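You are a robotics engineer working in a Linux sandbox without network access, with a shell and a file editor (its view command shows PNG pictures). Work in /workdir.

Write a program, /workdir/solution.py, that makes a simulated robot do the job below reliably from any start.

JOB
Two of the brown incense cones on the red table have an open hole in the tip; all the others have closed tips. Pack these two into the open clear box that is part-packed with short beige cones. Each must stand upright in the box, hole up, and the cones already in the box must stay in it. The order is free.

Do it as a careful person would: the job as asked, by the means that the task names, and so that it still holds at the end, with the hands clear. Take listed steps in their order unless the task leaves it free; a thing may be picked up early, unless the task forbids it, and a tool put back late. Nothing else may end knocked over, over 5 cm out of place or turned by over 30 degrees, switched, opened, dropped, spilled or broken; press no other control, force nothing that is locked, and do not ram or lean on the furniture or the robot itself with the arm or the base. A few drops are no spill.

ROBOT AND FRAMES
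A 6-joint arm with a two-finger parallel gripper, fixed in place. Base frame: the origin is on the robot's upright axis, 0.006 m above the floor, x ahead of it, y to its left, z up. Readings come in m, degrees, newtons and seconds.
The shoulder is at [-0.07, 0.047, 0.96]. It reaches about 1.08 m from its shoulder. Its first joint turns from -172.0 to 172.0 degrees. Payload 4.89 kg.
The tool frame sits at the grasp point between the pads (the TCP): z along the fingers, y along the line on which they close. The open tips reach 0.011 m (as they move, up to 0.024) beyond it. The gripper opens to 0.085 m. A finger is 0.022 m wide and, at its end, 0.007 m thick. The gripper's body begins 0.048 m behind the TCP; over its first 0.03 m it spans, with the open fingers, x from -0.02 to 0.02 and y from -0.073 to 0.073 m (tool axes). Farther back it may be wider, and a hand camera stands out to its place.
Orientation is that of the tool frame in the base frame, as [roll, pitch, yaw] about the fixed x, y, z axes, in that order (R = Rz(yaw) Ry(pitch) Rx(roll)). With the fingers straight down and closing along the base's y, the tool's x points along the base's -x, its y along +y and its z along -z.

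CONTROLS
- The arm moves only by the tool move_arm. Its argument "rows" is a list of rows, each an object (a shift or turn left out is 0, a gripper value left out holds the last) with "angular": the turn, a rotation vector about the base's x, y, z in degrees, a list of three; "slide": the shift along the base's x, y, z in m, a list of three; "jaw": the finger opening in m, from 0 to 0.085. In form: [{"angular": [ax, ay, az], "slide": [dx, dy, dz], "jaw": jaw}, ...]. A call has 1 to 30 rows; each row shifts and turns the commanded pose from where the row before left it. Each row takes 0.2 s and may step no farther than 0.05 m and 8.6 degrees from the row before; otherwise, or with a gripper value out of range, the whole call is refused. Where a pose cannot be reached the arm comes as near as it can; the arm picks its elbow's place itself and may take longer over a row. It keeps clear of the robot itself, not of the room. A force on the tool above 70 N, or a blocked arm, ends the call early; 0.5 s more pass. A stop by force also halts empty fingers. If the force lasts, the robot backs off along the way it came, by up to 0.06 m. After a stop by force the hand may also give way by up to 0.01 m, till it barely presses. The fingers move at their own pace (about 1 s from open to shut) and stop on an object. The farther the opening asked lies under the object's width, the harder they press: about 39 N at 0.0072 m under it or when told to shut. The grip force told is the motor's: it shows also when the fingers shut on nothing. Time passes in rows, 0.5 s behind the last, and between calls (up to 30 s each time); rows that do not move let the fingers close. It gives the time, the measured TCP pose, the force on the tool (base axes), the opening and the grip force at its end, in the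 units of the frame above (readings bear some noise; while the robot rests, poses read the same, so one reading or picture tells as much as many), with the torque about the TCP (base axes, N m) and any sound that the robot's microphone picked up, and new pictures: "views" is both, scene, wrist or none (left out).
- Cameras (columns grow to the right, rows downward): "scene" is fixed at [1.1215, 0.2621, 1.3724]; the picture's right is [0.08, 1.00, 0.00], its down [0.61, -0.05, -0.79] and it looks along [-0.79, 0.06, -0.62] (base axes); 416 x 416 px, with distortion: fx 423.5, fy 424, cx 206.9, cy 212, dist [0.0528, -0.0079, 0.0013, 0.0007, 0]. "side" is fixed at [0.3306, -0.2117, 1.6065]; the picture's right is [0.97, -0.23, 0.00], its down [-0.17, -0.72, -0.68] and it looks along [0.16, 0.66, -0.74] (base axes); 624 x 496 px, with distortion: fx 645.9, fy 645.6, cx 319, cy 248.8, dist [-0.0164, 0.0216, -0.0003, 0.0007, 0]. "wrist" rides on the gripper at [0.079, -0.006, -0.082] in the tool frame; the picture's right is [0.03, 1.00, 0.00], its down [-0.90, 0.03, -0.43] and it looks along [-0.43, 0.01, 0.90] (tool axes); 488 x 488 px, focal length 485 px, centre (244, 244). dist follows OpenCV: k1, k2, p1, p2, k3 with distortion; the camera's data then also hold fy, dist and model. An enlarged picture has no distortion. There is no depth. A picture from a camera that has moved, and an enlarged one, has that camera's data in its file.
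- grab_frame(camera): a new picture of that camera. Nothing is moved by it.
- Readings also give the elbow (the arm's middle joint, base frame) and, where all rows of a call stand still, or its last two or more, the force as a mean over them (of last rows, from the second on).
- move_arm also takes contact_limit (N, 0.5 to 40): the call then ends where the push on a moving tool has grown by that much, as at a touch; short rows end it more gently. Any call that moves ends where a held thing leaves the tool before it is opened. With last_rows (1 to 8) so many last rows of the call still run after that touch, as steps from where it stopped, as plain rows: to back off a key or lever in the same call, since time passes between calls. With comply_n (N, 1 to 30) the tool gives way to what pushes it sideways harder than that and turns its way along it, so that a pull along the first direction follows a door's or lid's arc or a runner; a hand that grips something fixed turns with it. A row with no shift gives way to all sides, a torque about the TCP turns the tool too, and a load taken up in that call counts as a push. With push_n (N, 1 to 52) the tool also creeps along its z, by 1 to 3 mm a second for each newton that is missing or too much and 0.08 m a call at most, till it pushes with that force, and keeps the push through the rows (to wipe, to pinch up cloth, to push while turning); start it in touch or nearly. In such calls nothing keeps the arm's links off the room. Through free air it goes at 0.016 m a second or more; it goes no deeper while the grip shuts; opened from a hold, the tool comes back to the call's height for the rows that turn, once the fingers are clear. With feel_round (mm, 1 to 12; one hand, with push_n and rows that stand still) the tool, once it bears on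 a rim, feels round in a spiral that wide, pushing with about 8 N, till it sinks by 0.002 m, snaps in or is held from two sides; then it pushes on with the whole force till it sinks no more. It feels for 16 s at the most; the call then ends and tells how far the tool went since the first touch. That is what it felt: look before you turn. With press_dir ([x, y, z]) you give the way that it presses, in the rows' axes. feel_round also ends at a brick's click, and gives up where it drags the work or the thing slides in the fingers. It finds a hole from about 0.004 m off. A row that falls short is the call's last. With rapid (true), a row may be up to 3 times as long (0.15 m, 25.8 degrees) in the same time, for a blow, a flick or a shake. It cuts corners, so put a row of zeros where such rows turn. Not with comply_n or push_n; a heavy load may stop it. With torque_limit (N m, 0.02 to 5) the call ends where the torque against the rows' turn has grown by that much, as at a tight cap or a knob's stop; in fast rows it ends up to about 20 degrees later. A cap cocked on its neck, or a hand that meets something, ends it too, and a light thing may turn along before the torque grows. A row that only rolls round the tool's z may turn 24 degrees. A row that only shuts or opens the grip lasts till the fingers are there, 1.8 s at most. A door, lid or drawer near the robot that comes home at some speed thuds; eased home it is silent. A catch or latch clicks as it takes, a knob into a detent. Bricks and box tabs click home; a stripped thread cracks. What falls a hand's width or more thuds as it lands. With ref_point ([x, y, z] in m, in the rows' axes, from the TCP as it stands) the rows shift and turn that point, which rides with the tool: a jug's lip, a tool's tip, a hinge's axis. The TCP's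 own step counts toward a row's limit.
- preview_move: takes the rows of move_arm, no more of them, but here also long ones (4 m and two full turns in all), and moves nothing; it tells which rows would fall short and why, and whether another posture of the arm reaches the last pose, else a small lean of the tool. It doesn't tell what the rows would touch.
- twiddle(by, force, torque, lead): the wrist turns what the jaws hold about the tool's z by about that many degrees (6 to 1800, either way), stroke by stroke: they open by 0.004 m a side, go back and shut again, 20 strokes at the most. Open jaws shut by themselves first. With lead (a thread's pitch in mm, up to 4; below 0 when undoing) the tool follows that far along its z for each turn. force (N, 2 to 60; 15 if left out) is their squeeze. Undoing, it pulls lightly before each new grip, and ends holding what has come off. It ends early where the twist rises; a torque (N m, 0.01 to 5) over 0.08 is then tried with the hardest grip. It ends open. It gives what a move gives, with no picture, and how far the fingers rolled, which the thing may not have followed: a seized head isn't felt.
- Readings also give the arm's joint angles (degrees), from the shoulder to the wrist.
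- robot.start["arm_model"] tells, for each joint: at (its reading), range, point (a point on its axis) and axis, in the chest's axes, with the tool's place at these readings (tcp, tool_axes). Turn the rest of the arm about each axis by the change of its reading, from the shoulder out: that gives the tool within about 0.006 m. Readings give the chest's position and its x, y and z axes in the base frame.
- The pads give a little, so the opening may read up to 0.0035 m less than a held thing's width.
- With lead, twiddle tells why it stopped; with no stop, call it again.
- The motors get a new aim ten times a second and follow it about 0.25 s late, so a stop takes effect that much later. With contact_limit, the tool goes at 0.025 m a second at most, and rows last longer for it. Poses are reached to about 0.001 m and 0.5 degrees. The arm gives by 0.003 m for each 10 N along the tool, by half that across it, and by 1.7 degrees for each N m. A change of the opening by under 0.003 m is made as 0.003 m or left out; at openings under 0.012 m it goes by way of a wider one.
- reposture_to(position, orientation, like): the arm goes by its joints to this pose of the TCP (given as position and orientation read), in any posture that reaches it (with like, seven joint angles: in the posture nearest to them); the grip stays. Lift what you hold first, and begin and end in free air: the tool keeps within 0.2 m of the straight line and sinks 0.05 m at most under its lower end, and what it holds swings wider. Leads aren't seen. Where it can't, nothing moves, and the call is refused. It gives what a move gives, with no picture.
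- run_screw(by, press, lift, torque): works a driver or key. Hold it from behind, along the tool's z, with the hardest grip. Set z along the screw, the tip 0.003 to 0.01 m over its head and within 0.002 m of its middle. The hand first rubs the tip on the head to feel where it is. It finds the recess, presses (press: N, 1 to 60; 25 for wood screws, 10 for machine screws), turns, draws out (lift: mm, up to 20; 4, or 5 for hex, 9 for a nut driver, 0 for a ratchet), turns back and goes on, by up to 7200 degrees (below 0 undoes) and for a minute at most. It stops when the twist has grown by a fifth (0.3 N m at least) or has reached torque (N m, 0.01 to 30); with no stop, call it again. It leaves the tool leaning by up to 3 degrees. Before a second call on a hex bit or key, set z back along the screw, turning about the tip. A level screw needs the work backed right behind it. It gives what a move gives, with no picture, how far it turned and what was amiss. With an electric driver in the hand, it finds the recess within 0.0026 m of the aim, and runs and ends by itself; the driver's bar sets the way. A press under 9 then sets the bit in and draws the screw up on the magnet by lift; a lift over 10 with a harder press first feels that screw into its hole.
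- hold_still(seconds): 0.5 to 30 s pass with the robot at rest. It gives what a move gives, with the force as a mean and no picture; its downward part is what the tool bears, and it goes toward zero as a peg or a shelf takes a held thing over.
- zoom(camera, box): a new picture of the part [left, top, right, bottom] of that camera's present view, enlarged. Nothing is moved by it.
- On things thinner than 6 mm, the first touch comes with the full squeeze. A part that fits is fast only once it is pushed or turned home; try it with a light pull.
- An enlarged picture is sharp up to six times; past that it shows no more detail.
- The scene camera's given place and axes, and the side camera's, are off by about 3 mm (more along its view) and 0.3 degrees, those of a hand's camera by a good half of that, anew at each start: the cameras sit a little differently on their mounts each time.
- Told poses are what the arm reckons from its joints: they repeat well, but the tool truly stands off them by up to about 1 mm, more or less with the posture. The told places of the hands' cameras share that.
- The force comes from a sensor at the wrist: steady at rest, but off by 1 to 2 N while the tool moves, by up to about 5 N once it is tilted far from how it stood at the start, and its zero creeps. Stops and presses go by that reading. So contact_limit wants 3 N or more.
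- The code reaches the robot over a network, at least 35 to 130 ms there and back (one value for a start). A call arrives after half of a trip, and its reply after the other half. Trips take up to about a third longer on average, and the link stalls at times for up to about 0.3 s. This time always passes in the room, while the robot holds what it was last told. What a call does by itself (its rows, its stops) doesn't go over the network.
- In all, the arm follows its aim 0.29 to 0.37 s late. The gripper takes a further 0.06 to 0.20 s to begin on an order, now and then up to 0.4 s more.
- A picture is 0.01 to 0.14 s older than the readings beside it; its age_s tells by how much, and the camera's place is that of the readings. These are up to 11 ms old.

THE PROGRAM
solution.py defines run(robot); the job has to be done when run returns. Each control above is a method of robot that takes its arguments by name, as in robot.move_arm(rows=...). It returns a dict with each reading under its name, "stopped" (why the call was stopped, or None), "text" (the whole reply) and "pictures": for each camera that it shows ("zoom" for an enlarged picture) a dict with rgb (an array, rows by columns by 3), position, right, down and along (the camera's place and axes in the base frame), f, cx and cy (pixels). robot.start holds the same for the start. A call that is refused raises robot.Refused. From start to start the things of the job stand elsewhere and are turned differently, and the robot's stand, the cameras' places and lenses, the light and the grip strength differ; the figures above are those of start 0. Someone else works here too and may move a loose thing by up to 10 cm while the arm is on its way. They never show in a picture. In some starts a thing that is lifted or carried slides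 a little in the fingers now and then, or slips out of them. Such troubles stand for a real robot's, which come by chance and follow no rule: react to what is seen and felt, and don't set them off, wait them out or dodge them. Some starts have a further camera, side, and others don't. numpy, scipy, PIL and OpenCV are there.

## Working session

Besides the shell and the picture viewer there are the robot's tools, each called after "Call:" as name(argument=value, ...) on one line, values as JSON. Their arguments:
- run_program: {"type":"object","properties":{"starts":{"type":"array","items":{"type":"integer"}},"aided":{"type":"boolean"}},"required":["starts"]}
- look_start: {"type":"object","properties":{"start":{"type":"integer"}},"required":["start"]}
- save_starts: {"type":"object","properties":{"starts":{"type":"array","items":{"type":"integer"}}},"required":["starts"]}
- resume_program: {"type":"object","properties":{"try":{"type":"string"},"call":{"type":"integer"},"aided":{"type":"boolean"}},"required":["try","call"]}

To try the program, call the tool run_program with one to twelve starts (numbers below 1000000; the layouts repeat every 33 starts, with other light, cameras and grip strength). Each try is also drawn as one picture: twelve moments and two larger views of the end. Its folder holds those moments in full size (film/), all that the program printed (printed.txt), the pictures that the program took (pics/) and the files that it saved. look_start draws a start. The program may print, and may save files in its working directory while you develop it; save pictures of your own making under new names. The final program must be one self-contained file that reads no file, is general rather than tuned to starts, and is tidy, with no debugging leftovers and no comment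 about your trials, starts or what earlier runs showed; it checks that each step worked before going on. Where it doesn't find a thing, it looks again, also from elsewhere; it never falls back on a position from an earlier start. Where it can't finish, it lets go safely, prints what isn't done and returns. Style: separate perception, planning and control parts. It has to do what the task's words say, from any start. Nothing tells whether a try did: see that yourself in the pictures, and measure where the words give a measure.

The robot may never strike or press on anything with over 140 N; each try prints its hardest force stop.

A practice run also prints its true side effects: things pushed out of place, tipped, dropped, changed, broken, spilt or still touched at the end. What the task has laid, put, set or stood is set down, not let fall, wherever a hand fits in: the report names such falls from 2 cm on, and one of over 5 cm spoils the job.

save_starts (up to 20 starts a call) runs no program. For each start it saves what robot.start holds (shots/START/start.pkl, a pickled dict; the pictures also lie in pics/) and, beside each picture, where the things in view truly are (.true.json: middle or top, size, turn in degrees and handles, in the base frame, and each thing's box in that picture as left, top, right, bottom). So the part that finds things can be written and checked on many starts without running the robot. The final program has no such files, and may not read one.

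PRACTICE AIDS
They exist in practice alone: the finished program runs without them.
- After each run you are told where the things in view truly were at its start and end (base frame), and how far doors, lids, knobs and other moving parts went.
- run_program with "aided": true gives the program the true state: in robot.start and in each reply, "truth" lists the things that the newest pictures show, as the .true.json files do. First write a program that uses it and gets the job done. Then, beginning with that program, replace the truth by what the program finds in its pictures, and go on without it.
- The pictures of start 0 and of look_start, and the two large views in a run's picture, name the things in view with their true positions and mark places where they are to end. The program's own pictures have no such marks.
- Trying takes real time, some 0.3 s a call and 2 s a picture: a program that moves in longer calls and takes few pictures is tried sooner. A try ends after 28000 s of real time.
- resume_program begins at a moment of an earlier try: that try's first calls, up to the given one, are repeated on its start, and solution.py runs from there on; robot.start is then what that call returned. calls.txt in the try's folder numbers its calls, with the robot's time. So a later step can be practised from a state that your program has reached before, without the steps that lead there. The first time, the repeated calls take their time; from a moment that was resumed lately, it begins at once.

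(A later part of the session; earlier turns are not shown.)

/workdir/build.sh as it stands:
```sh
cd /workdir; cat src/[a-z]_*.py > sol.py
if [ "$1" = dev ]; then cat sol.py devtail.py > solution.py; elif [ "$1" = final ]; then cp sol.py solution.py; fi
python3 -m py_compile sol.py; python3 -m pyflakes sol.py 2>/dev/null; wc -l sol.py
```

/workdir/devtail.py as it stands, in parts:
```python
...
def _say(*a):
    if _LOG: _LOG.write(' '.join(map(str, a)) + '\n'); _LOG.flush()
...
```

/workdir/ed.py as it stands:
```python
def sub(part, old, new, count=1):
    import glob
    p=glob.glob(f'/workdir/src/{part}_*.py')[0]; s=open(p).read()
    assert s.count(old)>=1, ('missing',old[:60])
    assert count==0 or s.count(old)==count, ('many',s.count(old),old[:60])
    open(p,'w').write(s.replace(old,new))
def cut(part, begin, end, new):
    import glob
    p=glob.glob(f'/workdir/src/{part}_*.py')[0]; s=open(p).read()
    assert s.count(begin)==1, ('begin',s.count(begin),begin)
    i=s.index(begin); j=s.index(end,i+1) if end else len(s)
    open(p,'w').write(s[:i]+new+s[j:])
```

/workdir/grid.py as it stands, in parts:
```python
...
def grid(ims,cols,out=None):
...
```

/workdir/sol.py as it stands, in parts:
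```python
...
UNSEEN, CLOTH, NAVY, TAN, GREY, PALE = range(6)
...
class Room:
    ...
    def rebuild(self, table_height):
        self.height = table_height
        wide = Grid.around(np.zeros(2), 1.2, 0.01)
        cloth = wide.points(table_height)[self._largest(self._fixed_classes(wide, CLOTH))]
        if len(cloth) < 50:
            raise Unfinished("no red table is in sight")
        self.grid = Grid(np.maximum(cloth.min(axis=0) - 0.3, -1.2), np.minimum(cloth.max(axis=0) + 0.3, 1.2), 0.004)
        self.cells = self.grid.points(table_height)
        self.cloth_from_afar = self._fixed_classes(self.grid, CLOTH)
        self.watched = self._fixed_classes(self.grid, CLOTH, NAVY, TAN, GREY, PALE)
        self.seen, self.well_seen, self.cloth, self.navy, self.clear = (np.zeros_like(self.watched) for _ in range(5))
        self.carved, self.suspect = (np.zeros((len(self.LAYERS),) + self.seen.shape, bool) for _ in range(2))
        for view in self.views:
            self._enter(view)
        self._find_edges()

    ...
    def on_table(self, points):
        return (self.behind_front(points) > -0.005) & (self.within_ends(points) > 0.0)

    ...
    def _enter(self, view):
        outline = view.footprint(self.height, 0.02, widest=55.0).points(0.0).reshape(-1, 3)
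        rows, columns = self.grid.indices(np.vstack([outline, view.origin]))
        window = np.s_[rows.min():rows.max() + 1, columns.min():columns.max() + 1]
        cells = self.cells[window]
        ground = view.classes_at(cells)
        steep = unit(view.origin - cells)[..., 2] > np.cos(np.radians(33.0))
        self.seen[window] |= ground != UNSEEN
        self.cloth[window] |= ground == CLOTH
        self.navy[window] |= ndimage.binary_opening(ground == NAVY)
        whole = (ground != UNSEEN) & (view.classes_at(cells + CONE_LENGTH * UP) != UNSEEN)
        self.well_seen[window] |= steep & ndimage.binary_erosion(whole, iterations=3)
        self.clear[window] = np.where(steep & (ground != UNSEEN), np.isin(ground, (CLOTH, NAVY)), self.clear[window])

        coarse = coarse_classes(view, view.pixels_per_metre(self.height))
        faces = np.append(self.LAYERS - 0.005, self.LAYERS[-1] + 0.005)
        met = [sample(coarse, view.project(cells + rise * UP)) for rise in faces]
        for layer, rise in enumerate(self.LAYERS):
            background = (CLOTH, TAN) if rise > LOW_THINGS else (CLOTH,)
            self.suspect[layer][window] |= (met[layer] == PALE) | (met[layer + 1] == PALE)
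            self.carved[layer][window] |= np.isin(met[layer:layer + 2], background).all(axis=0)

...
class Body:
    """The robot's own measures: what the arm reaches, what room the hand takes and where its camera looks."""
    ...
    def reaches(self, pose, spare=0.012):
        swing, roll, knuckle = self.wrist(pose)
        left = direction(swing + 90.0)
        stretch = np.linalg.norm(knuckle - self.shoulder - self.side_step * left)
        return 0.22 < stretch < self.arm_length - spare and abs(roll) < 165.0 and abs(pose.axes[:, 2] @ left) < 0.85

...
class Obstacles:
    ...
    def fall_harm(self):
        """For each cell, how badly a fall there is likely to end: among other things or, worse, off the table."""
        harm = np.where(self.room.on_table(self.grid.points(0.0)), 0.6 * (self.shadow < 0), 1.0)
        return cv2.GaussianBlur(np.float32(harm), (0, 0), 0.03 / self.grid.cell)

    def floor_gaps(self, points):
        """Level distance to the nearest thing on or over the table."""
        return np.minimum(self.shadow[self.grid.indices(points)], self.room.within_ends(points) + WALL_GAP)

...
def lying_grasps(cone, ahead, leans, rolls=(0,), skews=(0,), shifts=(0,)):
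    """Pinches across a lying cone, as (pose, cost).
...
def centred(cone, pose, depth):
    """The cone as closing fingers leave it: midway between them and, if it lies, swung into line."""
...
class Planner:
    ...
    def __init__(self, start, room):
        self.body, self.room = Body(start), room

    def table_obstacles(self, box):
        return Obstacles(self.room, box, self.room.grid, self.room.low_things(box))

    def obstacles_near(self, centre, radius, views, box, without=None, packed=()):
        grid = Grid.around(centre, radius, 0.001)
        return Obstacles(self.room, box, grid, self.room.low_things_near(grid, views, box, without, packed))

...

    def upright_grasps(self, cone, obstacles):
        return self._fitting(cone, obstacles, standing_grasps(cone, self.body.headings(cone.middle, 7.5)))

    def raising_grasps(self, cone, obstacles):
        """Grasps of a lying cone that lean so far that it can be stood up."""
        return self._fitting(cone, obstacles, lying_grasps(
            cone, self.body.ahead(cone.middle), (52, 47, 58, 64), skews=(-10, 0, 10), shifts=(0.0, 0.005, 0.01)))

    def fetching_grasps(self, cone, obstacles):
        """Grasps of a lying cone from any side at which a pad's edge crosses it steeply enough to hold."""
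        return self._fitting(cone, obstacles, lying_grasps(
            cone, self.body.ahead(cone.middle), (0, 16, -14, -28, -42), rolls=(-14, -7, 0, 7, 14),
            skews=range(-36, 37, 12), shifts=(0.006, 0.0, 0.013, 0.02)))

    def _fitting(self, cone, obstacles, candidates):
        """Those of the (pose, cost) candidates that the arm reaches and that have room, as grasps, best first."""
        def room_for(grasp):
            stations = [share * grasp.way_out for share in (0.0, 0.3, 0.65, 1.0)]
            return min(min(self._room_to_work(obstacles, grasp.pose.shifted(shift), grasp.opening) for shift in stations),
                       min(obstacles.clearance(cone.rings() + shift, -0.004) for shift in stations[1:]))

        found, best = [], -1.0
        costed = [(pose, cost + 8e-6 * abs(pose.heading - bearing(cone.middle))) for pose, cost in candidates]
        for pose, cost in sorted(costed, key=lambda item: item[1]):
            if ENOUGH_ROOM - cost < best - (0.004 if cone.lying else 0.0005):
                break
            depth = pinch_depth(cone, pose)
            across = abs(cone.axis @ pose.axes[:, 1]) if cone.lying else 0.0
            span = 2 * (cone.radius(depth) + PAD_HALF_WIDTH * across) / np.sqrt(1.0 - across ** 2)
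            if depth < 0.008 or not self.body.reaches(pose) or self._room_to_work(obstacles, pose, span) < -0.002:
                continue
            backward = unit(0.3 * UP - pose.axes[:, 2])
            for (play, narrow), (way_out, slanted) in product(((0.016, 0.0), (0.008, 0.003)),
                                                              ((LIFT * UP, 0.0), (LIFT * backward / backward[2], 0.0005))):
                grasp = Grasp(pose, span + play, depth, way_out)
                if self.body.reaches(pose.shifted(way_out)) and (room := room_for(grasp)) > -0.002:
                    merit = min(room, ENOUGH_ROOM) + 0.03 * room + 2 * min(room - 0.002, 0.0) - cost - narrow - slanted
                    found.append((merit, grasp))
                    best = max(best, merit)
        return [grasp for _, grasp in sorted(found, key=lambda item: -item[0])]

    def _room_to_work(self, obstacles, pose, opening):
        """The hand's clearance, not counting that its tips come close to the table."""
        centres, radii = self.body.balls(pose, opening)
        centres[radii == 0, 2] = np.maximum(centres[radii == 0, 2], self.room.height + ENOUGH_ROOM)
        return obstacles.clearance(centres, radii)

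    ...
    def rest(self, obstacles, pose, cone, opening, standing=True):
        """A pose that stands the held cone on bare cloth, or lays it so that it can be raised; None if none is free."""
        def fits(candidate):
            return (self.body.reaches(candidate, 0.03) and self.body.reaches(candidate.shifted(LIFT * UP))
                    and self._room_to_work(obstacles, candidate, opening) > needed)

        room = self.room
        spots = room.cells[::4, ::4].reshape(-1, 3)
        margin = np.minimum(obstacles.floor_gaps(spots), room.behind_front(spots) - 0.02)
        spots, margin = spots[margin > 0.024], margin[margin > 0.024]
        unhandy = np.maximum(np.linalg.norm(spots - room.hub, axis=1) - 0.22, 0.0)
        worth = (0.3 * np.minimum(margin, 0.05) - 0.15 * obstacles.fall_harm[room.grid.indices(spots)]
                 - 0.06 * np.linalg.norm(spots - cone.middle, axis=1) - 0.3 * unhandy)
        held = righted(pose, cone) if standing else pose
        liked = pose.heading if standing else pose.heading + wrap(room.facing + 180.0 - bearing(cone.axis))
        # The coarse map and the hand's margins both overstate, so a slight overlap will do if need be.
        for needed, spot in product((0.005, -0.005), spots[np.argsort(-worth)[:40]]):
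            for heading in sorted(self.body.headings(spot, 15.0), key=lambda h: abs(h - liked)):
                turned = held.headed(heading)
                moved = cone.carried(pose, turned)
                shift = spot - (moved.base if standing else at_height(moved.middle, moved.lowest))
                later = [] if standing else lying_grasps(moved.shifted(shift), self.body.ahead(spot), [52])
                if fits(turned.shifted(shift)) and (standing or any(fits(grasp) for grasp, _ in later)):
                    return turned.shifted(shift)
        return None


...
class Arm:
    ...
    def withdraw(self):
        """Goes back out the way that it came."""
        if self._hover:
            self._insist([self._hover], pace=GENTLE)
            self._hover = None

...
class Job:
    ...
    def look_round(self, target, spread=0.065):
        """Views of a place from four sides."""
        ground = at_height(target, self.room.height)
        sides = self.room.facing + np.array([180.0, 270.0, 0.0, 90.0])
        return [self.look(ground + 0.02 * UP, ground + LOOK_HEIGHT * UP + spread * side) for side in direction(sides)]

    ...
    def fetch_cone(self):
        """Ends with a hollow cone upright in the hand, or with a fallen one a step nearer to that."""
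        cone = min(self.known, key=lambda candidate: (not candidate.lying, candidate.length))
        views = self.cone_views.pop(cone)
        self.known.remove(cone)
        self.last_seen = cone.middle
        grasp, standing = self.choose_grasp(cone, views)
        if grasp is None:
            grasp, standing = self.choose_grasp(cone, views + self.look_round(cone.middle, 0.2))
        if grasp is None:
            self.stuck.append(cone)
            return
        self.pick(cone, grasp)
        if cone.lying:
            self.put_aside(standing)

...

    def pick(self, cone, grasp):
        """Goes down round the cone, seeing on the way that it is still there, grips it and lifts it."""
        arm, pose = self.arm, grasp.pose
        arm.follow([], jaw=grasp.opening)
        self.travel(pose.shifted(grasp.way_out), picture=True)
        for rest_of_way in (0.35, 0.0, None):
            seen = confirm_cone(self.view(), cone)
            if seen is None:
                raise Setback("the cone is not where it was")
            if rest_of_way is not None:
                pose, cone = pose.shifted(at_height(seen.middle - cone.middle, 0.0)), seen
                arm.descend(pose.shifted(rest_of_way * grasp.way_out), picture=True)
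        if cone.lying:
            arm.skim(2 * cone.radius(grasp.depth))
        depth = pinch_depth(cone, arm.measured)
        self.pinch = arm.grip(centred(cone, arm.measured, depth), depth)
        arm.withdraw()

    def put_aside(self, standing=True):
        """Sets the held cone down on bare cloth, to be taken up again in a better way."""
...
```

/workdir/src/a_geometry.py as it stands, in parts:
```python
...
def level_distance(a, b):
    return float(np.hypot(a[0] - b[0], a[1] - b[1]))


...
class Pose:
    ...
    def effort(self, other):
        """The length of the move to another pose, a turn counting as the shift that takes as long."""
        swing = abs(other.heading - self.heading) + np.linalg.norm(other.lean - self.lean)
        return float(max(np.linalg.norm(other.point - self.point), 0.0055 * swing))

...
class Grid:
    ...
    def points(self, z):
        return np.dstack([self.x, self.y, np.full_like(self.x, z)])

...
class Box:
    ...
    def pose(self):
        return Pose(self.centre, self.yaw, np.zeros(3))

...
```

View /workdir/my/g.png

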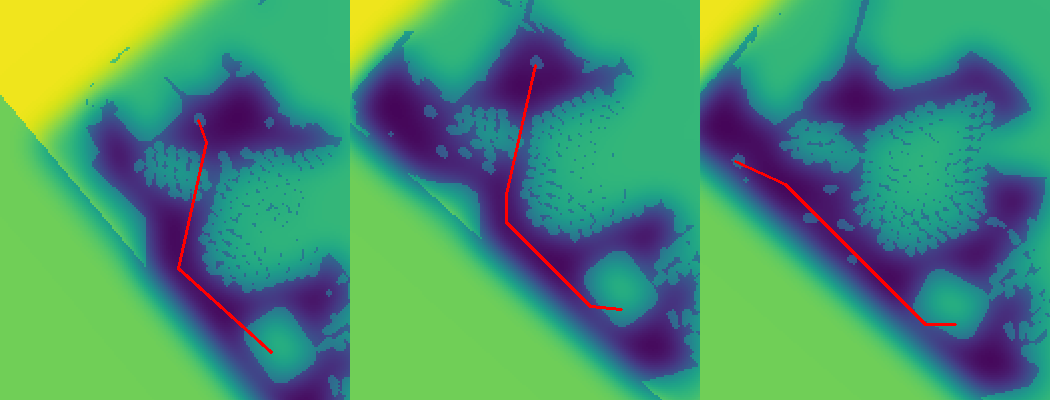

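```bash
cd /workdir && python3 - <<'E'
from ed import *
cut('c','        harm = np.where(self.room.on_table','\n    def floor_gaps','''        def share_near(mask, scatter):
            return cv2.GaussianBlur(np.float32(mask), (0, 0), scatter / self.grid.cell)

        return share_near(~self.room.on_table(self.grid.points(0.0)), 0.035) + 0.5 * share_near(self.shadow < 0, 0.018)
''')
sub('b','''        self.seen, self.well_seen, self.cloth, self.navy, self.clear = (np.zeros_like(self.watched) for _ in range(5))
''','''        self.seen, self.well_seen, self.cloth, self.navy = (np.zeros_like(self.watched) for _ in range(4))
        self.clear = ndimage.binary_erosion(self.cloth_from_afar, iterations=2)
''')
sub('b','''        self.clear[window] = np.where(steep & (ground != UNSEEN), np.isin(ground, (CLOTH, NAVY)), self.clear[window])
''','''        self.clear[window] = (ground == CLOTH) | np.where(steep & (ground != UNSEEN), ground == NAVY, self.clear[window])
''')
# tolerance ladder and shunned poses
sub('c','''        self.body, self.room = Body(start), room
''','''        self.body, self.room = Body(start), room
        self.shunned = []              # grasp poses that have failed
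''')
sub('c','''    def upright_grasps(self, cone, obstacles):
        return self._fitting(cone, obstacles, standing''','''    def upright_grasps(self, cone, obstacles, overlap):
        return self._fitting(cone, obstacles, overlap, standing''')
sub('c','def raising_grasps(self, cone, obstacles):','def raising_grasps(self, cone, obstacles, overlap):')
sub('c','def fetching_grasps(self, cone, obstacles):','def fetching_grasps(self, cone, obstacles, overlap):')
sub('c','self._fitting(cone, obstacles, lying_grasps(','self._fitting(cone, obstacles, overlap, lying_grasps(',2)
sub('c','''    def _fitting(self, cone, obstacles, candidates):
        """Those of the (pose, cost) candidates that the arm reaches and that have room, as grasps, best first."""
''','''    def _fitting(self, cone, obstacles, overlap, candidates):
        """Those of the (pose, cost) candidates that the arm reaches and that have room, as grasps, best first.

        The map and the hand's margins both overstate, so they may overlap by as much as `overlap`.
        """
''')
sub('c','''            if depth < 0.008 or not self.body.reaches(pose) or self._room_to_work(obstacles, pose, span) < -0.002:
                continue
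''','''            if depth < 0.008 or not self.body.reaches(pose) or self._room_to_work(obstacles, pose, span) < -overlap:
                continue
            if any(level_distance(pose.point, bad.point) < 0.005 and pose.effort(bad) < 0.055 for bad in self.shunned):
                continue
''')
sub('c','(room := room_for(grasp)) > -0.002:','(room := room_for(grasp)) > -overlap:')
sub('c','''        # The coarse map and the hand's margins both overstate, so a slight overlap will do if need be.
''','')
cut('e','        grasp, standing = self.choose_grasp(cone, views)\n','    def pick(','''        for overlap, look_wider in ((0.002, False), (0.002, True), (0.007, False), (0.014, False)):
            if look_wider:
                views = views + self.look_round(cone.middle, 0.2)
            grasp, standing = self.choose_grasp(cone, views, overlap)
            if grasp:
                self.pick(cone, grasp)
                if cone.lying:
                    self.put_aside(standing)
                return
        self.stuck.append(cone)

    def choose_grasp(self, cone, views, overlap):
        """The best grasp, and whether the cone can be stood up with it; else it can only be laid down handier."""
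        planner = self.planner
        obstacles = planner.obstacles_near(cone.middle, 0.22, views, self.box, without=cone)
        if not cone.lying:
            return next(iter(planner.upright_grasps(cone, obstacles, overlap)), None), True
        table = planner.table_obstacles(self.box)
        for standing, grasps in ((True, planner.raising_grasps), (False, planner.fetching_grasps)):
            for grasp in grasps(cone, obstacles, overlap)[:12]:
                if planner.rest(table, grasp.pose, centred(cone, grasp.pose, grasp.depth), grasp.opening, standing):
                    return grasp, standing
        return None, False

''')
sub('e','''        arm, pose = self.arm, grasp.pose
''','''        arm, pose = self.arm, grasp.pose
        self.planner.shunned.append(pose)
''')
sub('e','''depth), depth)
        arm.withdraw()''','''depth), depth)
        self.planner.shunned.pop()
        arm.withdraw()''')
E
cat >> devtail.py <<'E'
def print(*a):
    import builtins
    s = ' '.join(map(str, a)); _say('PRINT', s)
    builtins.print(s.replace('Setback: the cone has slipped out of the fingers.', 'slip').replace('Setback: the cone is not where it was.', 'moved').replace('Both hollow cones stand in the box, hole up.', 'DONE'), end=' ')
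E
sh build.sh dev
```

```text
1836 sol.py
```

Call:
run_program(starts=[3,6,11,14,15,16,17,21,22,23,29,32], aided=true)

```text
start 3: the program ran to its end; ended at 878 s after 317 calls; force stops 0; side effects: cone pale was pushed out of place; picture: runs/019_start3/film.png
truly, at the start (base frame, m): dark hollow-tipped incense cone middle [0.553, 0.729, 0.79], turned 105.0 degrees; open box top [0.69, 0.278, 0.772], turned -48.0 degrees; dark hollow-tipped incense cone middle [0.3, 0.686, 0.793], turned 51.0 degrees; pale slim incense cone middle [0.389, 0.546, 0.788], turned 3.0 degrees; pale slim incense cone middle [0.359, 0.591, 0.788], turned -34.0 degrees; pale slim incense cone middle [0.417, 0.56, 0.788], turned -33.0 degrees; mottled tan incense cone middle [0.517, 0.444, 0.786], turned -44.0 degrees; pale slim incense cone middle [0.472, 0.533, 0.791], turned -32.0 degrees; mottled tan incense cone middle [0.506, 0.482, 0.786], turned -44.0 degrees; mottled tan incense cone middle [0.528, 0.424, 0.786], turned -44.0 degrees; pale slim incense cone middle [0.44, 0.568, 0.788], turned -44.0 degrees; mottled tan incense cone middle [0.522, 0.466, 0.791], turned -44.0 degrees; pale slim incense cone middle [0.366, 0.62, 0.791], turned -44.0 degrees; pale slim incense cone middle [0.463, 0.566, 0.79], turned -44.0 degrees; pale slim incense cone middle [0.405, 0.611, 0.788], turned -44.0 degrees; mottled tan incense cone middle [0.513, 0.504, 0.786], turned -44.0 degrees
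truly, at the end (base frame, m): dark hollow-tipped incense cone middle [0.694, 0.24, 0.792], turned -17.0 degrees; open box top [0.69, 0.278, 0.772], turned -48.0 degrees; dark hollow-tipped incense cone middle [0.674, 0.259, 0.795], turned 48.0 degrees; short incense cone middle [0.68, 0.31, 0.793], turned -46.0 degrees; short incense cone middle [0.694, 0.295, 0.786], turned -48.0 degrees; short incense cone middle [0.68, 0.325, 0.789], turned -47.0 degrees; short incense cone middle [0.696, 0.31, 0.788], turned -48.0 degrees; short incense cone middle [0.708, 0.279, 0.789], turned -48.0 degrees; short incense cone middle [0.663, 0.311, 0.787], turned -48.0 degrees; part-packed cone box middle [0.69, 0.278, 0.792], turned -48.0 degrees; short incense cone middle [0.676, 0.294, 0.786], turned -46.0 degrees; short incense cone middle [0.71, 0.295, 0.786], turned -48.0 degrees; short incense cone middle [0.722, 0.264, 0.788], turned -48.0 degrees; short incense cone middle [0.692, 0.279, 0.787], turned -47.0 degrees; short incense cone middle [0.659, 0.279, 0.788], turned -48.0 degrees; short incense cone middle [0.647, 0.296, 0.786], turned -48.0 degrees
moved slip slip Setback: the hand met something on its way down. Setback: the hand met something on its way down. Setback: the fingers did not close on the cone. Setback: the hand met something on its way down. Setback: the hand met something on its way down. Setback: the hand met something on its way down. Setback: the fingers did not close on the cone. Setback: the fingers did not close on the cone. Setback: the hand met something on its way down. Setback: the fingers did not close on the cone. slip DONE

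start 6: the program ran to its end; ended at 150 s after 56 calls; force stops 0; side effects: none; picture: runs/019_start6/film.png
truly, at the start (base frame, m): dark hollow-tipped incense cone middle [0.231, 0.543, 0.789], turned 170.0 degrees; open box top [0.652, 0.271, 0.771], turned -42.0 degrees; dark hollow-tipped incense cone middle [0.462, 0.729, 0.792], turned 149.0 degrees; short incense cone middle [0.621, 0.268, 0.788], turned -42.0 degrees; short incense cone middle [0.607, 0.284, 0.786], turned -42.0 degrees; short incense cone middle [0.685, 0.242, 0.788], turned -42.0 degrees; part-packed cone box middle [0.652, 0.271, 0.792], turned -42.0 degrees; short incense cone middle [0.669, 0.256, 0.788], turned -43.0 degrees; short incense cone middle [0.685, 0.26, 0.788], turned -42.0 degrees; short incense cone middle [0.654, 0.271, 0.787], turned -42.0 degrees; short incense cone middle [0.67, 0.273, 0.788], turned -42.0 degrees; short incense cone middle [0.637, 0.285, 0.785], turned -41.0 degrees; short incense cone middle [0.639, 0.302, 0.792], turned -41.0 degrees; short incense cone middle [0.654, 0.288, 0.786], turned -42.0 degrees; short incense cone middle [0.621, 0.301, 0.786], turned -42.0 degrees; short incense cone middle [0.7, 0.259, 0.788], turned -42.0 degrees
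truly, at the end (base frame, m): dark hollow-tipped incense cone middle [0.658, 0.236, 0.791], turned -29.0 degrees; open box top [0.652, 0.271, 0.771], turned -42.0 degrees; dark hollow-tipped incense cone middle [0.634, 0.252, 0.794], turned 114.0 degrees; short incense cone middle [0.639, 0.301, 0.792], turned -41.0 degrees; short incense cone middle [0.654, 0.288, 0.786], turned -42.0 degrees; short incense cone middle [0.67, 0.273, 0.788], turned -42.0 degrees; short incense cone middle [0.655, 0.303, 0.787], turned -42.0 degrees; short incense cone middle [0.638, 0.317, 0.788], turned -41.0 degrees; short incense cone middle [0.685, 0.26, 0.788], turned -43.0 degrees; short incense cone middle [0.671, 0.289, 0.786], turned -42.0 degrees; part-packed cone box middle [0.652, 0.271, 0.792], turned -42.0 degrees; short incense cone middle [0.621, 0.301, 0.786], turned -42.0 degrees; short incense cone middle [0.637, 0.285, 0.785], turned -41.0 degrees; short incense cone middle [0.686, 0.275, 0.785], turned -42.0 degrees; short incense cone middle [0.654, 0.271, 0.787], turned -41.0 degrees; short incense cone middle [0.669, 0.256, 0.788], turned -43.0 degrees
DONE

start 11: the program ran to its end; ended at 272 s after 101 calls; force stops 0; side effects: none; picture: runs/019_start11/film.png
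truly, at the start (base frame, m): dark hollow-tipped incense cone middle [0.542, 0.748, 0.776], turned 20.0 degrees; open box top [0.63, 0.309, 0.758], turned -54.0 degrees; dark hollow-tipped incense cone middle [0.428, 0.744, 0.779], turned -146.0 degrees; short incense cone middle [0.657, 0.274, 0.775], turned -54.0 degrees; short incense cone middle [0.599, 0.312, 0.775], turned -54.0 degrees; short incense cone middle [0.661, 0.292, 0.775], turned -53.0 degrees; short incense cone middle [0.644, 0.291, 0.775], turned -54.0 degrees; part-packed cone box middle [0.63, 0.309, 0.779], turned -54.0 degrees; short incense cone middle [0.648, 0.308, 0.775], turned -54.0 degrees; short incense cone middle [0.632, 0.309, 0.773], turned -53.0 degrees; short incense cone middle [0.635, 0.325, 0.772], turned -54.0 degrees; short incense cone middle [0.589, 0.331, 0.772], turned -54.0 degrees; short incense cone middle [0.675, 0.288, 0.775], turned -53.0 degrees; short incense cone middle [0.624, 0.342, 0.779], turned -53.0 degrees; short incense cone middle [0.618, 0.326, 0.772], turned -52.0 degrees; short incense cone middle [0.664, 0.307, 0.772], turned -54.0 degrees
truly, at the end (base frame, m): dark hollow-tipped incense cone middle [0.63, 0.269, 0.778], turned 7.0 degrees; open box top [0.63, 0.309, 0.758], turned -54.0 degrees; dark hollow-tipped incense cone middle [0.612, 0.292, 0.781], turned 24.0 degrees; short incense cone middle [0.624, 0.342, 0.779], turned -52.0 degrees; short incense cone middle [0.599, 0.312, 0.775], turned -54.0 degrees; part-packed cone box middle [0.63, 0.309, 0.779], turned -54.0 degrees; short incense cone middle [0.589, 0.331, 0.772], turned -54.0 degrees; short incense cone middle [0.648, 0.308, 0.775], turned -54.0 degrees; short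 incense cone middle [0.635, 0.325, 0.772], turned -54.0 degrees; short incense cone middle [0.618, 0.326, 0.772], turned -52.0 degrees; short incense cone middle [0.632, 0.309, 0.773], turned -53.0 degrees; short incense cone middle [0.606, 0.344, 0.773], turned -54.0 degrees; short incense cone middle [0.661, 0.292, 0.775], turned -53.0 degrees; short incense cone middle [0.644, 0.291, 0.775], turned -54.0 degrees; short incense cone middle [0.639, 0.34, 0.774], turned -54.0 degrees; short incense cone middle [0.657, 0.274, 0.775], turned -54.0 degrees
moved DONE

start 14: the program ran to its end; ended at 204 s after 80 calls; force stops 0; side effects: none; picture: runs/019_start14/film.png
truly, at the start (base frame, m): dark hollow-tipped incense cone middle [0.371, 0.614, 0.774], turned -88.0 degrees; open box top [0.689, 0.327, 0.756], turned -39.0 degrees; dark hollow-tipped incense cone middle [0.534, 0.738, 0.777], turned 154.0 degrees; pale slim incense cone middle [0.461, 0.57, 0.773], turned -30.0 degrees; mottled tan incense cone middle [0.533, 0.497, 0.77], turned -46.0 degrees; mottled tan incense cone middle [0.543, 0.477, 0.77], turned -46.0 degrees; mottled tan incense cone middle [0.539, 0.519, 0.776], turned -46.0 degrees; mottled tan incense cone middle [0.524, 0.536, 0.77], turned -46.0 degrees; pale slim incense cone middle [0.419, 0.624, 0.772], turned -34.0 degrees; mottled tan incense cone middle [0.565, 0.476, 0.77], turned -46.0 degrees; mottled tan incense cone middle [0.577, 0.456, 0.776], turned -46.0 degrees; mottled tan incense cone middle [0.556, 0.503, 0.77], turned -46.0 degrees; mottled tan incense cone middle [0.532, 0.558, 0.77], turned -46.0 degrees; mottled tan incense cone middle [0.547, 0.542, 0.77], turned -46.0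 degrees; mottled tan incense cone middle [0.561, 0.525, 0.771], turned -46.0 degrees; mottled tan incense cone middle [0.576, 0.495, 0.77], turned -46.0 degrees
truly, at the end (base frame, m): dark hollow-tipped incense cone middle [0.699, 0.292, 0.776], turned 92.0 degrees; open box top [0.689, 0.327, 0.756], turned -39.0 degrees; dark hollow-tipped incense cone middle [0.677, 0.313, 0.779], turned 2.0 degrees; short incense cone middle [0.657, 0.323, 0.773], turned -39.0 degrees; short incense cone middle [0.674, 0.357, 0.775], turned -36.0 degrees; part-packed cone box middle [0.689, 0.327, 0.776], turned -39.0 degrees; short incense cone middle [0.709, 0.332, 0.773], turned -43.0 degrees; short incense cone middle [0.692, 0.346, 0.77], turned -35.0 degrees; short incense cone middle [0.643, 0.338, 0.77], turned -39.0 degrees; short incense cone middle [0.672, 0.34, 0.77], turned -36.0 degrees; short incense cone middle [0.723, 0.319, 0.773], turned -38.0 degrees; short incense cone middle [0.693, 0.33, 0.771], turned -38.0 degrees; short incense cone middle [0.708, 0.314, 0.773], turned -39.0 degrees; short incense cone middle [0.657, 0.355, 0.771], turned -39.0 degrees; short incense cone middle [0.724, 0.301, 0.773], turned -39.0 degrees; short incense cone middle [0.69, 0.361, 0.772], turned -34.0 degrees
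moved DONE

start 15: the program ran to its end; ended at 198 s after 64 calls; force stops 0; side effects: none; picture: runs/019_start15/film.png
truly, at the start (base frame, m): dark hollow-tipped incense cone middle [0.591, 0.799, 0.78], turned 30.0 degrees; open box top [0.701, 0.325, 0.762], turned -59.0 degrees; dark hollow-tipped incense cone middle [0.355, 0.696, 0.783], turned -26.0 degrees; short incense cone middle [0.724, 0.288, 0.779], turned -59.0 degrees; short incense cone middle [0.713, 0.306, 0.779], turned -59.0 degrees; short incense cone middle [0.67, 0.331, 0.779], turned -59.0 degrees; short incense cone middle [0.73, 0.305, 0.779], turned -59.0 degrees; part-packed cone box middle [0.701, 0.325, 0.783], turned -59.0 degrees; short incense cone middle [0.719, 0.322, 0.779], turned -59.0 degrees; short incense cone middle [0.702, 0.325, 0.777], turned -58.0 degrees; short incense cone middle [0.744, 0.3, 0.779], turned -59.0 degrees; short incense cone middle [0.662, 0.351, 0.776], turned -59.0 degrees; short incense cone middle [0.707, 0.341, 0.776], turned -59.0 degrees; short incense cone middle [0.69, 0.343, 0.776], turned -57.0 degrees; short incense cone middle [0.697, 0.358, 0.783], turned -58.0 degrees; short incense cone middle [0.735, 0.32, 0.776], turned -59.0 degrees
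truly, at the end (base frame, m): dark hollow-tipped incense cone middle [0.694, 0.288, 0.782], turned -167.0 degrees; open box top [0.701, 0.325, 0.762], turned -59.0 degrees; dark hollow-tipped incense cone middle [0.68, 0.309, 0.785], turned -97.0 degrees; short incense cone middle [0.697, 0.358, 0.783], turned -57.0 degrees; short incense cone middle [0.7, 0.373, 0.779], turned -58.0 degrees; short incense cone middle [0.707, 0.341, 0.776], turned -59.0 degrees; short incense cone middle [0.68, 0.363, 0.777], turned -59.0 degrees; short incense cone middle [0.712, 0.355, 0.778], turned -59.0 degrees; mottled tan incense cone middle [0.683, 0.46, 0.782], turned -46.0 degrees; short incense cone middle [0.719, 0.322, 0.779], turned -59.0 degrees; short incense cone middle [0.69, 0.343, 0.776], turned -57.0 degrees; mottled tan incense cone middle [0.703, 0.466, 0.782], turned -46.0 degrees; short incense cone middle [0.662, 0.351, 0.776], turned -59.0 degrees; part-packed cone box middle [0.701, 0.325, 0.783], turned -59.0 degrees; mottled tan incense cone middle [0.663, 0.451, 0.776], turned -46.0 degrees; short incense cone middle [0.724, 0.338, 0.776], turned -59.0 degrees
moved DONE

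start 16: the program ran to its end; ended at 158 s after 56 calls; force stops 0; side effects: none; picture: runs/019_start16/film.png
truly, at the start (base frame, m): dark hollow-tipped incense cone middle [0.63, 0.676, 0.78], turned 110.0 degrees; open box top [0.666, 0.22, 0.762], turned -54.0 degrees; dark hollow-tipped incense cone middle [0.309, 0.628, 0.783], turned -177.0 degrees; pale slim incense cone middle [0.418, 0.542, 0.778], turned -61.0 degrees; pale slim incense cone middle [0.47, 0.496, 0.78], turned -30.0 degrees; pale slim incense cone middle [0.404, 0.592, 0.778], turned -59.0 degrees; pale slim incense cone middle [0.36, 0.621, 0.778], turned -82.0 degrees; pale slim incense cone middle [0.434, 0.585, 0.778], turned -52.0 degrees; mottled tan incense cone middle [0.519, 0.426, 0.776], turned -52.0 degrees; mottled tan incense cone middle [0.513, 0.466, 0.776], turned -52.0 degrees; mottled tan incense cone middle [0.527, 0.405, 0.776], turned -52.0 degrees; mottled tan incense cone middle [0.527, 0.447, 0.781], turned -52.0 degrees; pale slim incense cone middle [0.455, 0.582, 0.778], turned -52.0 degrees; pale slim incense cone middle [0.431, 0.606, 0.778], turned -52.0 degrees; pale slim incense cone middle [0.38, 0.651, 0.781], turned -89.0 degrees; mottled tan incense cone middle [0.523, 0.487, 0.776], turned -52.0 degrees
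truly, at the end (base frame, m): dark hollow-tipped incense cone middle [0.667, 0.181, 0.782], turned 112.0 degrees; open box top [0.666, 0.22, 0.762], turned -54.0 degrees; dark hollow-tipped incense cone middle [0.651, 0.206, 0.785], turned -1.0 degrees; short incense cone middle [0.685, 0.22, 0.779], turned -56.0 degrees; part-packed cone box middle [0.666, 0.22, 0.782], turned -54.0 degrees; short incense cone middle [0.634, 0.224, 0.778], turned -54.0 degrees; short incense cone middle [0.659, 0.253, 0.781], turned -51.0 degrees; short incense cone middle [0.696, 0.203, 0.779], turned -53.0 degrees; short incense cone middle [0.672, 0.237, 0.776], turned -52.0 degrees; short incense cone middle [0.68, 0.203, 0.779], turned -54.0 degrees; short incense cone middle [0.669, 0.221, 0.777], turned -53.0 degrees; short incense cone middle [0.653, 0.237, 0.776], turned -52.0 degrees; short incense cone middle [0.693, 0.186, 0.779], turned -54.0 degrees; short incense cone middle [0.625, 0.242, 0.776], turned -54.0 degrees; short incense cone middle [0.642, 0.256, 0.777], turned -54.0 degrees; short incense cone middle [0.675, 0.252, 0.778], turned -52.0 degrees
DONE

start 17: the program ran to its end; ended at 173 s after 65 calls; force stops 0; side effects: none; picture: runs/019_start17/film.png
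truly, at the start (base frame, m): dark hollow-tipped incense cone middle [0.284, 0.598, 0.783], turned -67.0 degrees; open box top [0.647, 0.324, 0.765], turned -28.0 degrees; dark hollow-tipped incense cone middle [0.444, 0.806, 0.787], turned 8.0 degrees; pale slim incense cone middle [0.345, 0.59, 0.782], turned -37.0 degrees; pale slim incense cone middle [0.263, 0.651, 0.781], turned -60.0 degrees; pale slim incense cone middle [0.403, 0.578, 0.783], turned -33.0 degrees; mottled tan incense cone middle [0.457, 0.499, 0.779], turned -39.0 degrees; mottled tan incense cone middle [0.469, 0.48, 0.779], turned -39.0 degrees; mottled tan incense cone middle [0.443, 0.536, 0.779], turned -39.0 degrees; mottled tan incense cone middle [0.46, 0.521, 0.785], turned -39.0 degrees; pale slim incense cone middle [0.34, 0.636, 0.782], turned -39.0 degrees; pale slim incense cone middle [0.293, 0.662, 0.784], turned -39.0 degrees; pale slim incense cone middle [0.361, 0.637, 0.782], turned -39.0 degrees; mottled tan incense cone middle [0.448, 0.559, 0.779], turned -39.0 degrees; pale slim incense cone middle [0.332, 0.656, 0.781], turned -39.0 degrees; mottled tan incense cone middle [0.491, 0.481, 0.78], turned -39.0 degrees
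truly, at the end (base frame, m): dark hollow-tipped incense cone middle [0.663, 0.287, 0.785], turned -45.0 degrees; open box top [0.647, 0.324, 0.765], turned -28.0 degrees; dark hollow-tipped incense cone middle [0.638, 0.299, 0.789], turned -23.0 degrees; short incense cone middle [0.627, 0.35, 0.786], turned -27.0 degrees; short incense cone middle [0.645, 0.34, 0.78], turned -28.0 degrees; short incense cone middle [0.622, 0.365, 0.783], turned -27.0 degrees; short incense cone middle [0.664, 0.33, 0.782], turned -28.0 degrees; short incense cone middle [0.642, 0.355, 0.782], turned -28.0 degrees; short incense cone middle [0.661, 0.346, 0.78], turned -28.0 degrees; short incense cone middle [0.61, 0.345, 0.78], turned -28.0 degrees; part-packed cone box middle [0.647, 0.324, 0.786], turned -28.0 degrees; short incense cone middle [0.629, 0.334, 0.779], turned -27.0 degrees; short incense cone middle [0.682, 0.321, 0.782], turned -28.0 degrees; short incense cone middle [0.649, 0.325, 0.781], turned -27.0 degrees; short incense cone middle [0.679, 0.336, 0.779], turned -28.0 degrees; short incense cone middle [0.617, 0.313, 0.782], turned -28.0 degrees
moved DONE

start 21: the program ran to its end; ended at 132 s after 52 calls; force stops 0; side effects: none; picture: runs/019_start21/film.png
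truly, at the start (base frame, m): dark hollow-tipped incense cone middle [0.231, 0.649, 0.777], turned -36.0 degrees; open box top [0.642, 0.391, 0.759], turned -39.0 degrees; dark hollow-tipped incense cone middle [0.444, 0.857, 0.78], turned -73.0 degrees; short incense cone middle [0.611, 0.386, 0.776], turned -39.0 degrees; short incense cone middle [0.596, 0.401, 0.774], turned -39.0 degrees; short incense cone middle [0.61, 0.419, 0.774], turned -39.0 degrees; part-packed cone box middle [0.642, 0.391, 0.78], turned -39.0 degrees; short incense cone middle [0.626, 0.404, 0.773], turned -38.0 degrees; short incense cone middle [0.627, 0.421, 0.78], turned -38.0 degrees; short incense cone middle [0.643, 0.392, 0.775], turned -38.0 degrees; short incense cone middle [0.66, 0.377, 0.776], turned -39.0 degrees; short incense cone middle [0.643, 0.408, 0.774], turned -39.0 degrees; short incense cone middle [0.66, 0.394, 0.776], turned -39.0 degrees; short incense cone middle [0.677, 0.364, 0.776], turned -39.0 degrees; short incense cone middle [0.676, 0.382, 0.776], turned -39.0 degrees; short incense cone middle [0.625, 0.436, 0.776], turned -38.0 degrees
truly, at the end (base frame, m): dark hollow-tipped incense cone middle [0.65, 0.356, 0.779], turned -57.0 degrees; open box top [0.642, 0.391, 0.759], turned -39.0 degrees; dark hollow-tipped incense cone middle [0.629, 0.37, 0.782], turned -122.0 degrees; short incense cone middle [0.627, 0.421, 0.78], turned -37.0 degrees; short incense cone middle [0.625, 0.436, 0.776], turned -38.0 degrees; short incense cone middle [0.643, 0.408, 0.774], turned -39.0 degrees; short incense cone middle [0.61, 0.419, 0.774], turned -39.0 degrees; short incense cone middle [0.643, 0.423, 0.775], turned -39.0 degrees; short incense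 cone middle [0.66, 0.394, 0.776], turned -39.0 degrees; short incense cone middle [0.626, 0.404, 0.773], turned -37.0 degrees; part-packed cone box middle [0.642, 0.391, 0.78], turned -39.0 degrees; short incense cone middle [0.596, 0.401, 0.774], turned -39.0 degrees; short incense cone middle [0.659, 0.411, 0.774], turned -39.0 degrees; short incense cone middle [0.611, 0.386, 0.776], turned -39.0 degrees; short incense cone middle [0.643, 0.392, 0.775], turned -38.0 degrees; short incense cone middle [0.676, 0.382, 0.776], turned -39.0 degrees
DONE

start 22: the program ran to its end; ended at 302 s after 120 calls; force stops 0; side effects: none; picture: runs/019_start22/film.png
truly, at the start (base frame, m): dark hollow-tipped incense cone middle [0.623, 0.733, 0.772], turned 136.0 degrees; open box top [0.674, 0.301, 0.754], turned -61.0 degrees; dark hollow-tipped incense cone middle [0.356, 0.692, 0.775], turned -57.0 degrees; mottled tan incense cone middle [0.537, 0.459, 0.768], turned -49.0 degrees; mottled tan incense cone middle [0.57, 0.435, 0.774], turned -49.0 degrees; mottled tan incense cone middle [0.558, 0.456, 0.769], turned -49.0 degrees; mottled tan incense cone middle [0.528, 0.479, 0.768], turned -49.0 degrees; short incense cone middle [0.636, 0.328, 0.769], turned -61.0 degrees; short incense cone middle [0.644, 0.309, 0.771], turned -61.0 degrees; mottled tan incense cone middle [0.595, 0.437, 0.771], turned -49.0 degrees; mottled tan incense cone middle [0.581, 0.456, 0.774], turned -49.0 degrees; mottled tan incense cone middle [0.609, 0.419, 0.77], turned -49.0 degrees; mottled tan incense cone middle [0.535, 0.501, 0.774], turned -49.0 degrees; mottled tan incense cone middle [0.551, 0.484, 0.768], turned -49.0 degrees; mottled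 tan incense cone middle [0.57, 0.474, 0.768], turned -49.0 degrees; short incense cone middle [0.655, 0.339, 0.769], turned -60.0 degrees
truly, at the end (base frame, m): dark hollow-tipped incense cone middle [0.668, 0.264, 0.774], turned -38.0 degrees; open box top [0.674, 0.301, 0.754], turned -61.0 degrees; dark hollow-tipped incense cone middle [0.652, 0.288, 0.777], turned -106.0 degrees; short incense cone middle [0.672, 0.335, 0.775], turned -59.0 degrees; short incense cone middle [0.675, 0.35, 0.771], turned -60.0 degrees; short incense cone middle [0.681, 0.317, 0.769], turned -61.0 degrees; short incense cone middle [0.687, 0.331, 0.771], turned -60.0 degrees; short incense cone middle [0.692, 0.298, 0.771], turned -61.0 degrees; short incense cone middle [0.655, 0.339, 0.769], turned -60.0 degrees; short incense cone middle [0.664, 0.32, 0.768], turned -59.0 degrees; short incense cone middle [0.698, 0.313, 0.769], turned -60.0 degrees; part-packed cone box middle [0.674, 0.301, 0.775], turned -61.0 degrees; mottled tan incense cone middle [0.676, 0.437, 0.774], turned -49.0 degrees; mottled tan incense cone middle [0.697, 0.442, 0.774], turned -49.0 degrees; short incense cone middle [0.702, 0.281, 0.771], turned -60.0 degrees; short incense cone middle [0.636, 0.328, 0.769], turned -61.0 degrees
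slip slip DONE

start 23: the program ran to its end; ended at 274 s after 106 calls; force stops 0; side effects: none; picture: runs/019_start23/film.png
truly, at the start (base frame, m): dark hollow-tipped incense cone middle [0.515, 0.703, 0.772], turned 30.0 degrees; open box top [0.626, 0.259, 0.754], turned -54.0 degrees; dark hollow-tipped incense cone middle [0.449, 0.708, 0.775], turned -112.0 degrees; mottled tan incense cone middle [0.478, 0.416, 0.768], turned -47.0 degrees; mottled tan incense cone middle [0.468, 0.436, 0.768], turned -47.0 degrees; mottled tan incense cone middle [0.475, 0.457, 0.773], turned -47.0 degrees; mottled tan incense cone middle [0.5, 0.414, 0.768], turned -47.0 degrees; mottled tan incense cone middle [0.512, 0.394, 0.773], turned -47.0 degrees; mottled tan incense cone middle [0.46, 0.475, 0.768], turned -47.0 degrees; mottled tan incense cone middle [0.491, 0.441, 0.768], turned -47.0 degrees; mottled tan incense cone middle [0.523, 0.414, 0.773], turned -47.0 degrees; mottled tan incense cone middle [0.511, 0.433, 0.768], turned -47.0 degrees; mottled tan incense cone middle [0.496, 0.463, 0.768], turned -47.0 degrees; mottled tan incense cone middle [0.482, 0.48, 0.768], turned -47.0 degrees; mottled tan incense cone middle [0.468, 0.497, 0.768], turned -47.0 degrees; mottled tan incense cone middle [0.537, 0.397, 0.771], turned -47.0 degrees
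truly, at the end (base frame, m): dark hollow-tipped incense cone middle [0.604, 0.244, 0.774], turned 6.0 degrees; open box top [0.626, 0.259, 0.754], turned -54.0 degrees; dark hollow-tipped incense cone middle [0.622, 0.221, 0.777], turned -88.0 degrees; short incense cone middle [0.619, 0.292, 0.774], turned -53.0 degrees; short incense cone middle [0.631, 0.275, 0.768], turned -54.0 degrees; short incense cone middle [0.621, 0.307, 0.771], turned -53.0 degrees; short incense cone middle [0.635, 0.29, 0.77], turned -54.0 degrees; short incense cone middle [0.643, 0.258, 0.771], turned -54.0 degrees; short incense cone middle [0.602, 0.295, 0.768], turned -54.0 degrees; short incense cone middle [0.647, 0.274, 0.768], turned -54.0 degrees; part-packed cone box middle [0.626, 0.259, 0.774], turned -54.0 degrees; short incense cone middle [0.613, 0.276, 0.768], turned -53.0 degrees; short incense cone middle [0.656, 0.241, 0.77], turned -54.0 degrees; short incense cone middle [0.627, 0.259, 0.769], turned -54.0 degrees; short incense cone middle [0.584, 0.282, 0.768], turned -55.0 degrees; short incense cone middle [0.594, 0.264, 0.77], turned -55.0 degrees
slip DONE

start 29: the program ran to its end; ended at 1126 s after 374 calls; force stops 0; side effects: cone tan tipped; cone tan was pushed out of place; cone tan was pushed out of place; picture: runs/019_start29/film.png
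truly, at the start (base frame, m): dark hollow-tipped incense cone middle [0.558, 0.82, 0.772], turned 20.0 degrees; open box top [0.696, 0.341, 0.754], turned -37.0 degrees; dark hollow-tipped incense cone middle [0.324, 0.623, 0.775], turned -178.0 degrees; short incense cone middle [0.664, 0.336, 0.771], turned -37.0 degrees; short incense cone middle [0.65, 0.351, 0.769], turned -37.0 degrees; short incense cone middle [0.662, 0.369, 0.769], turned -37.0 degrees; short incense cone middle [0.68, 0.371, 0.775], turned -36.0 degrees; short incense cone middle [0.679, 0.354, 0.768], turned -36.0 degrees; part-packed cone box middle [0.696, 0.341, 0.775], turned -37.0 degrees; short incense cone middle [0.697, 0.342, 0.77], turned -37.0 degrees; short incense cone middle [0.696, 0.358, 0.769], turned -37.0 degrees; short incense cone middle [0.713, 0.345, 0.771], turned -37.0 degrees; short incense cone middle [0.714, 0.328, 0.772], turned -38.0 degrees; short incense cone middle [0.677, 0.386, 0.771], turned -37.0 degrees; short incense cone middle [0.729, 0.333, 0.771], turned -37.0 degrees; short incense cone middle [0.731, 0.316, 0.771], turned -37.0 degrees
truly, at the end (base frame, m): dark hollow-tipped incense cone middle [0.705, 0.302, 0.774], turned 6.0 degrees; open box top [0.696, 0.341, 0.754], turned -37.0 degrees; dark hollow-tipped incense cone middle [0.681, 0.321, 0.777], turned 0.0 degrees; short incense cone middle [0.68, 0.371, 0.775], turned -36.0 degrees; short incense cone middle [0.664, 0.336, 0.771], turned -37.0 degrees; short incense cone middle [0.65, 0.351, 0.769], turned -37.0 degrees; short incense cone middle [0.696, 0.358, 0.769], turned -37.0 degrees; part-packed cone box middle [0.696, 0.341, 0.775], turned -37.0 degrees; short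 incense cone middle [0.713, 0.345, 0.771], turned -37.0 degrees; short incense cone middle [0.679, 0.354, 0.768], turned -36.0 degrees; short incense cone middle [0.662, 0.369, 0.769], turned -37.0 degrees; short incense cone middle [0.697, 0.342, 0.77], turned -37.0 degrees; short incense cone middle [0.729, 0.333, 0.771], turned -37.0 degrees; short incense cone middle [0.714, 0.328, 0.772], turned -38.0 degrees; short incense cone middle [0.677, 0.386, 0.771], turned -37.0 degrees; short incense cone middle [0.695, 0.374, 0.771], turned -37.0 degrees
moved slip Setback: the fingers did not feel the table. Setback: the fingers did not feel the table. Setback: the fingers did not close on the cone. Setback: the hand met something on its way down. Setback: the hand met something on its way down. Setback: the hand met something on its way down. Setback: the hand met something on its way down. Setback: the hand met something on its way down. slip DONE

start 32: the program ran to its end; ended at 216 s after 81 calls; force stops 0; side effects: none; picture: runs/019_start32/film.png
truly, at the start (base frame, m): dark hollow-tipped incense cone middle [0.44, 0.847, 0.78], turned 130.0 degrees; open box top [0.648, 0.343, 0.762], turned -52.0 degrees; dark hollow-tipped incense cone middle [0.467, 0.783, 0.783], turned -2.0 degrees; mottled tan incense cone middle [0.486, 0.504, 0.776], turned -40.0 degrees; mottled tan incense cone middle [0.523, 0.486, 0.782], turned -40.0 degrees; mottled tan incense cone middle [0.474, 0.522, 0.776], turned -40.0 degrees; mottled tan incense cone middle [0.508, 0.504, 0.777], turned -40.0 degrees; mottled tan incense cone middle [0.478, 0.545, 0.782], turned -40.0 degrees; mottled tan incense cone middle [0.531, 0.508, 0.782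], turned -40.0 degrees; mottled tan incense cone middle [0.496, 0.531, 0.776], turned -40.0 degrees; mottled tan incense cone middle [0.547, 0.492, 0.779], turned -40.0 degrees; mottled tan incense cone middle [0.517, 0.525, 0.776], turned -40.0 degrees; mottled tan incense cone middle [0.564, 0.476, 0.778], turned -40.0 degrees; short incense cone middle [0.606, 0.364, 0.777], turned -52.0 degrees; mottled tan incense cone middle [0.461, 0.56, 0.776], turned -40.0 degrees; short incense cone middle [0.617, 0.346, 0.779], turned -52.0 degrees
truly, at the end (base frame, m): dark hollow-tipped incense cone middle [0.647, 0.305, 0.782], turned -55.0 degrees; open box top [0.648, 0.343, 0.762], turned -52.0 degrees; dark hollow-tipped incense cone middle [0.629, 0.323, 0.785], turned 163.0 degrees; short incense cone middle [0.64, 0.375, 0.783], turned -51.0 degrees; short incense cone middle [0.616, 0.346, 0.779], turned -52.0 degrees; short incense cone middle [0.606, 0.364, 0.777], turned -52.0 degrees; part-packed cone box middle [0.648, 0.343, 0.783], turned -52.0 degrees; short incense cone middle [0.653, 0.359, 0.777], turned -52.0 degrees; short incense cone middle [0.666, 0.342, 0.779], turned -52.0 degrees; short incense cone middle [0.635, 0.36, 0.776], turned -51.0 degrees; short incense cone middle [0.623, 0.378, 0.777], turned -52.0 degrees; short incense cone middle [0.649, 0.343, 0.778], turned -52.0 degrees; short incense cone middle [0.679, 0.326, 0.779], turned -52.0 degrees; short incense cone middle [0.662, 0.325, 0.78], turned -53.0 degrees; short incense cone middle [0.656, 0.374, 0.779], turned -52.0 degrees; short incense cone middle [0.642, 0.391, 0.779], turned -52.0 degrees
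slip Setback: the cone has slid in the fingers. Setback: the cone has slid in the fingers. DONE
```

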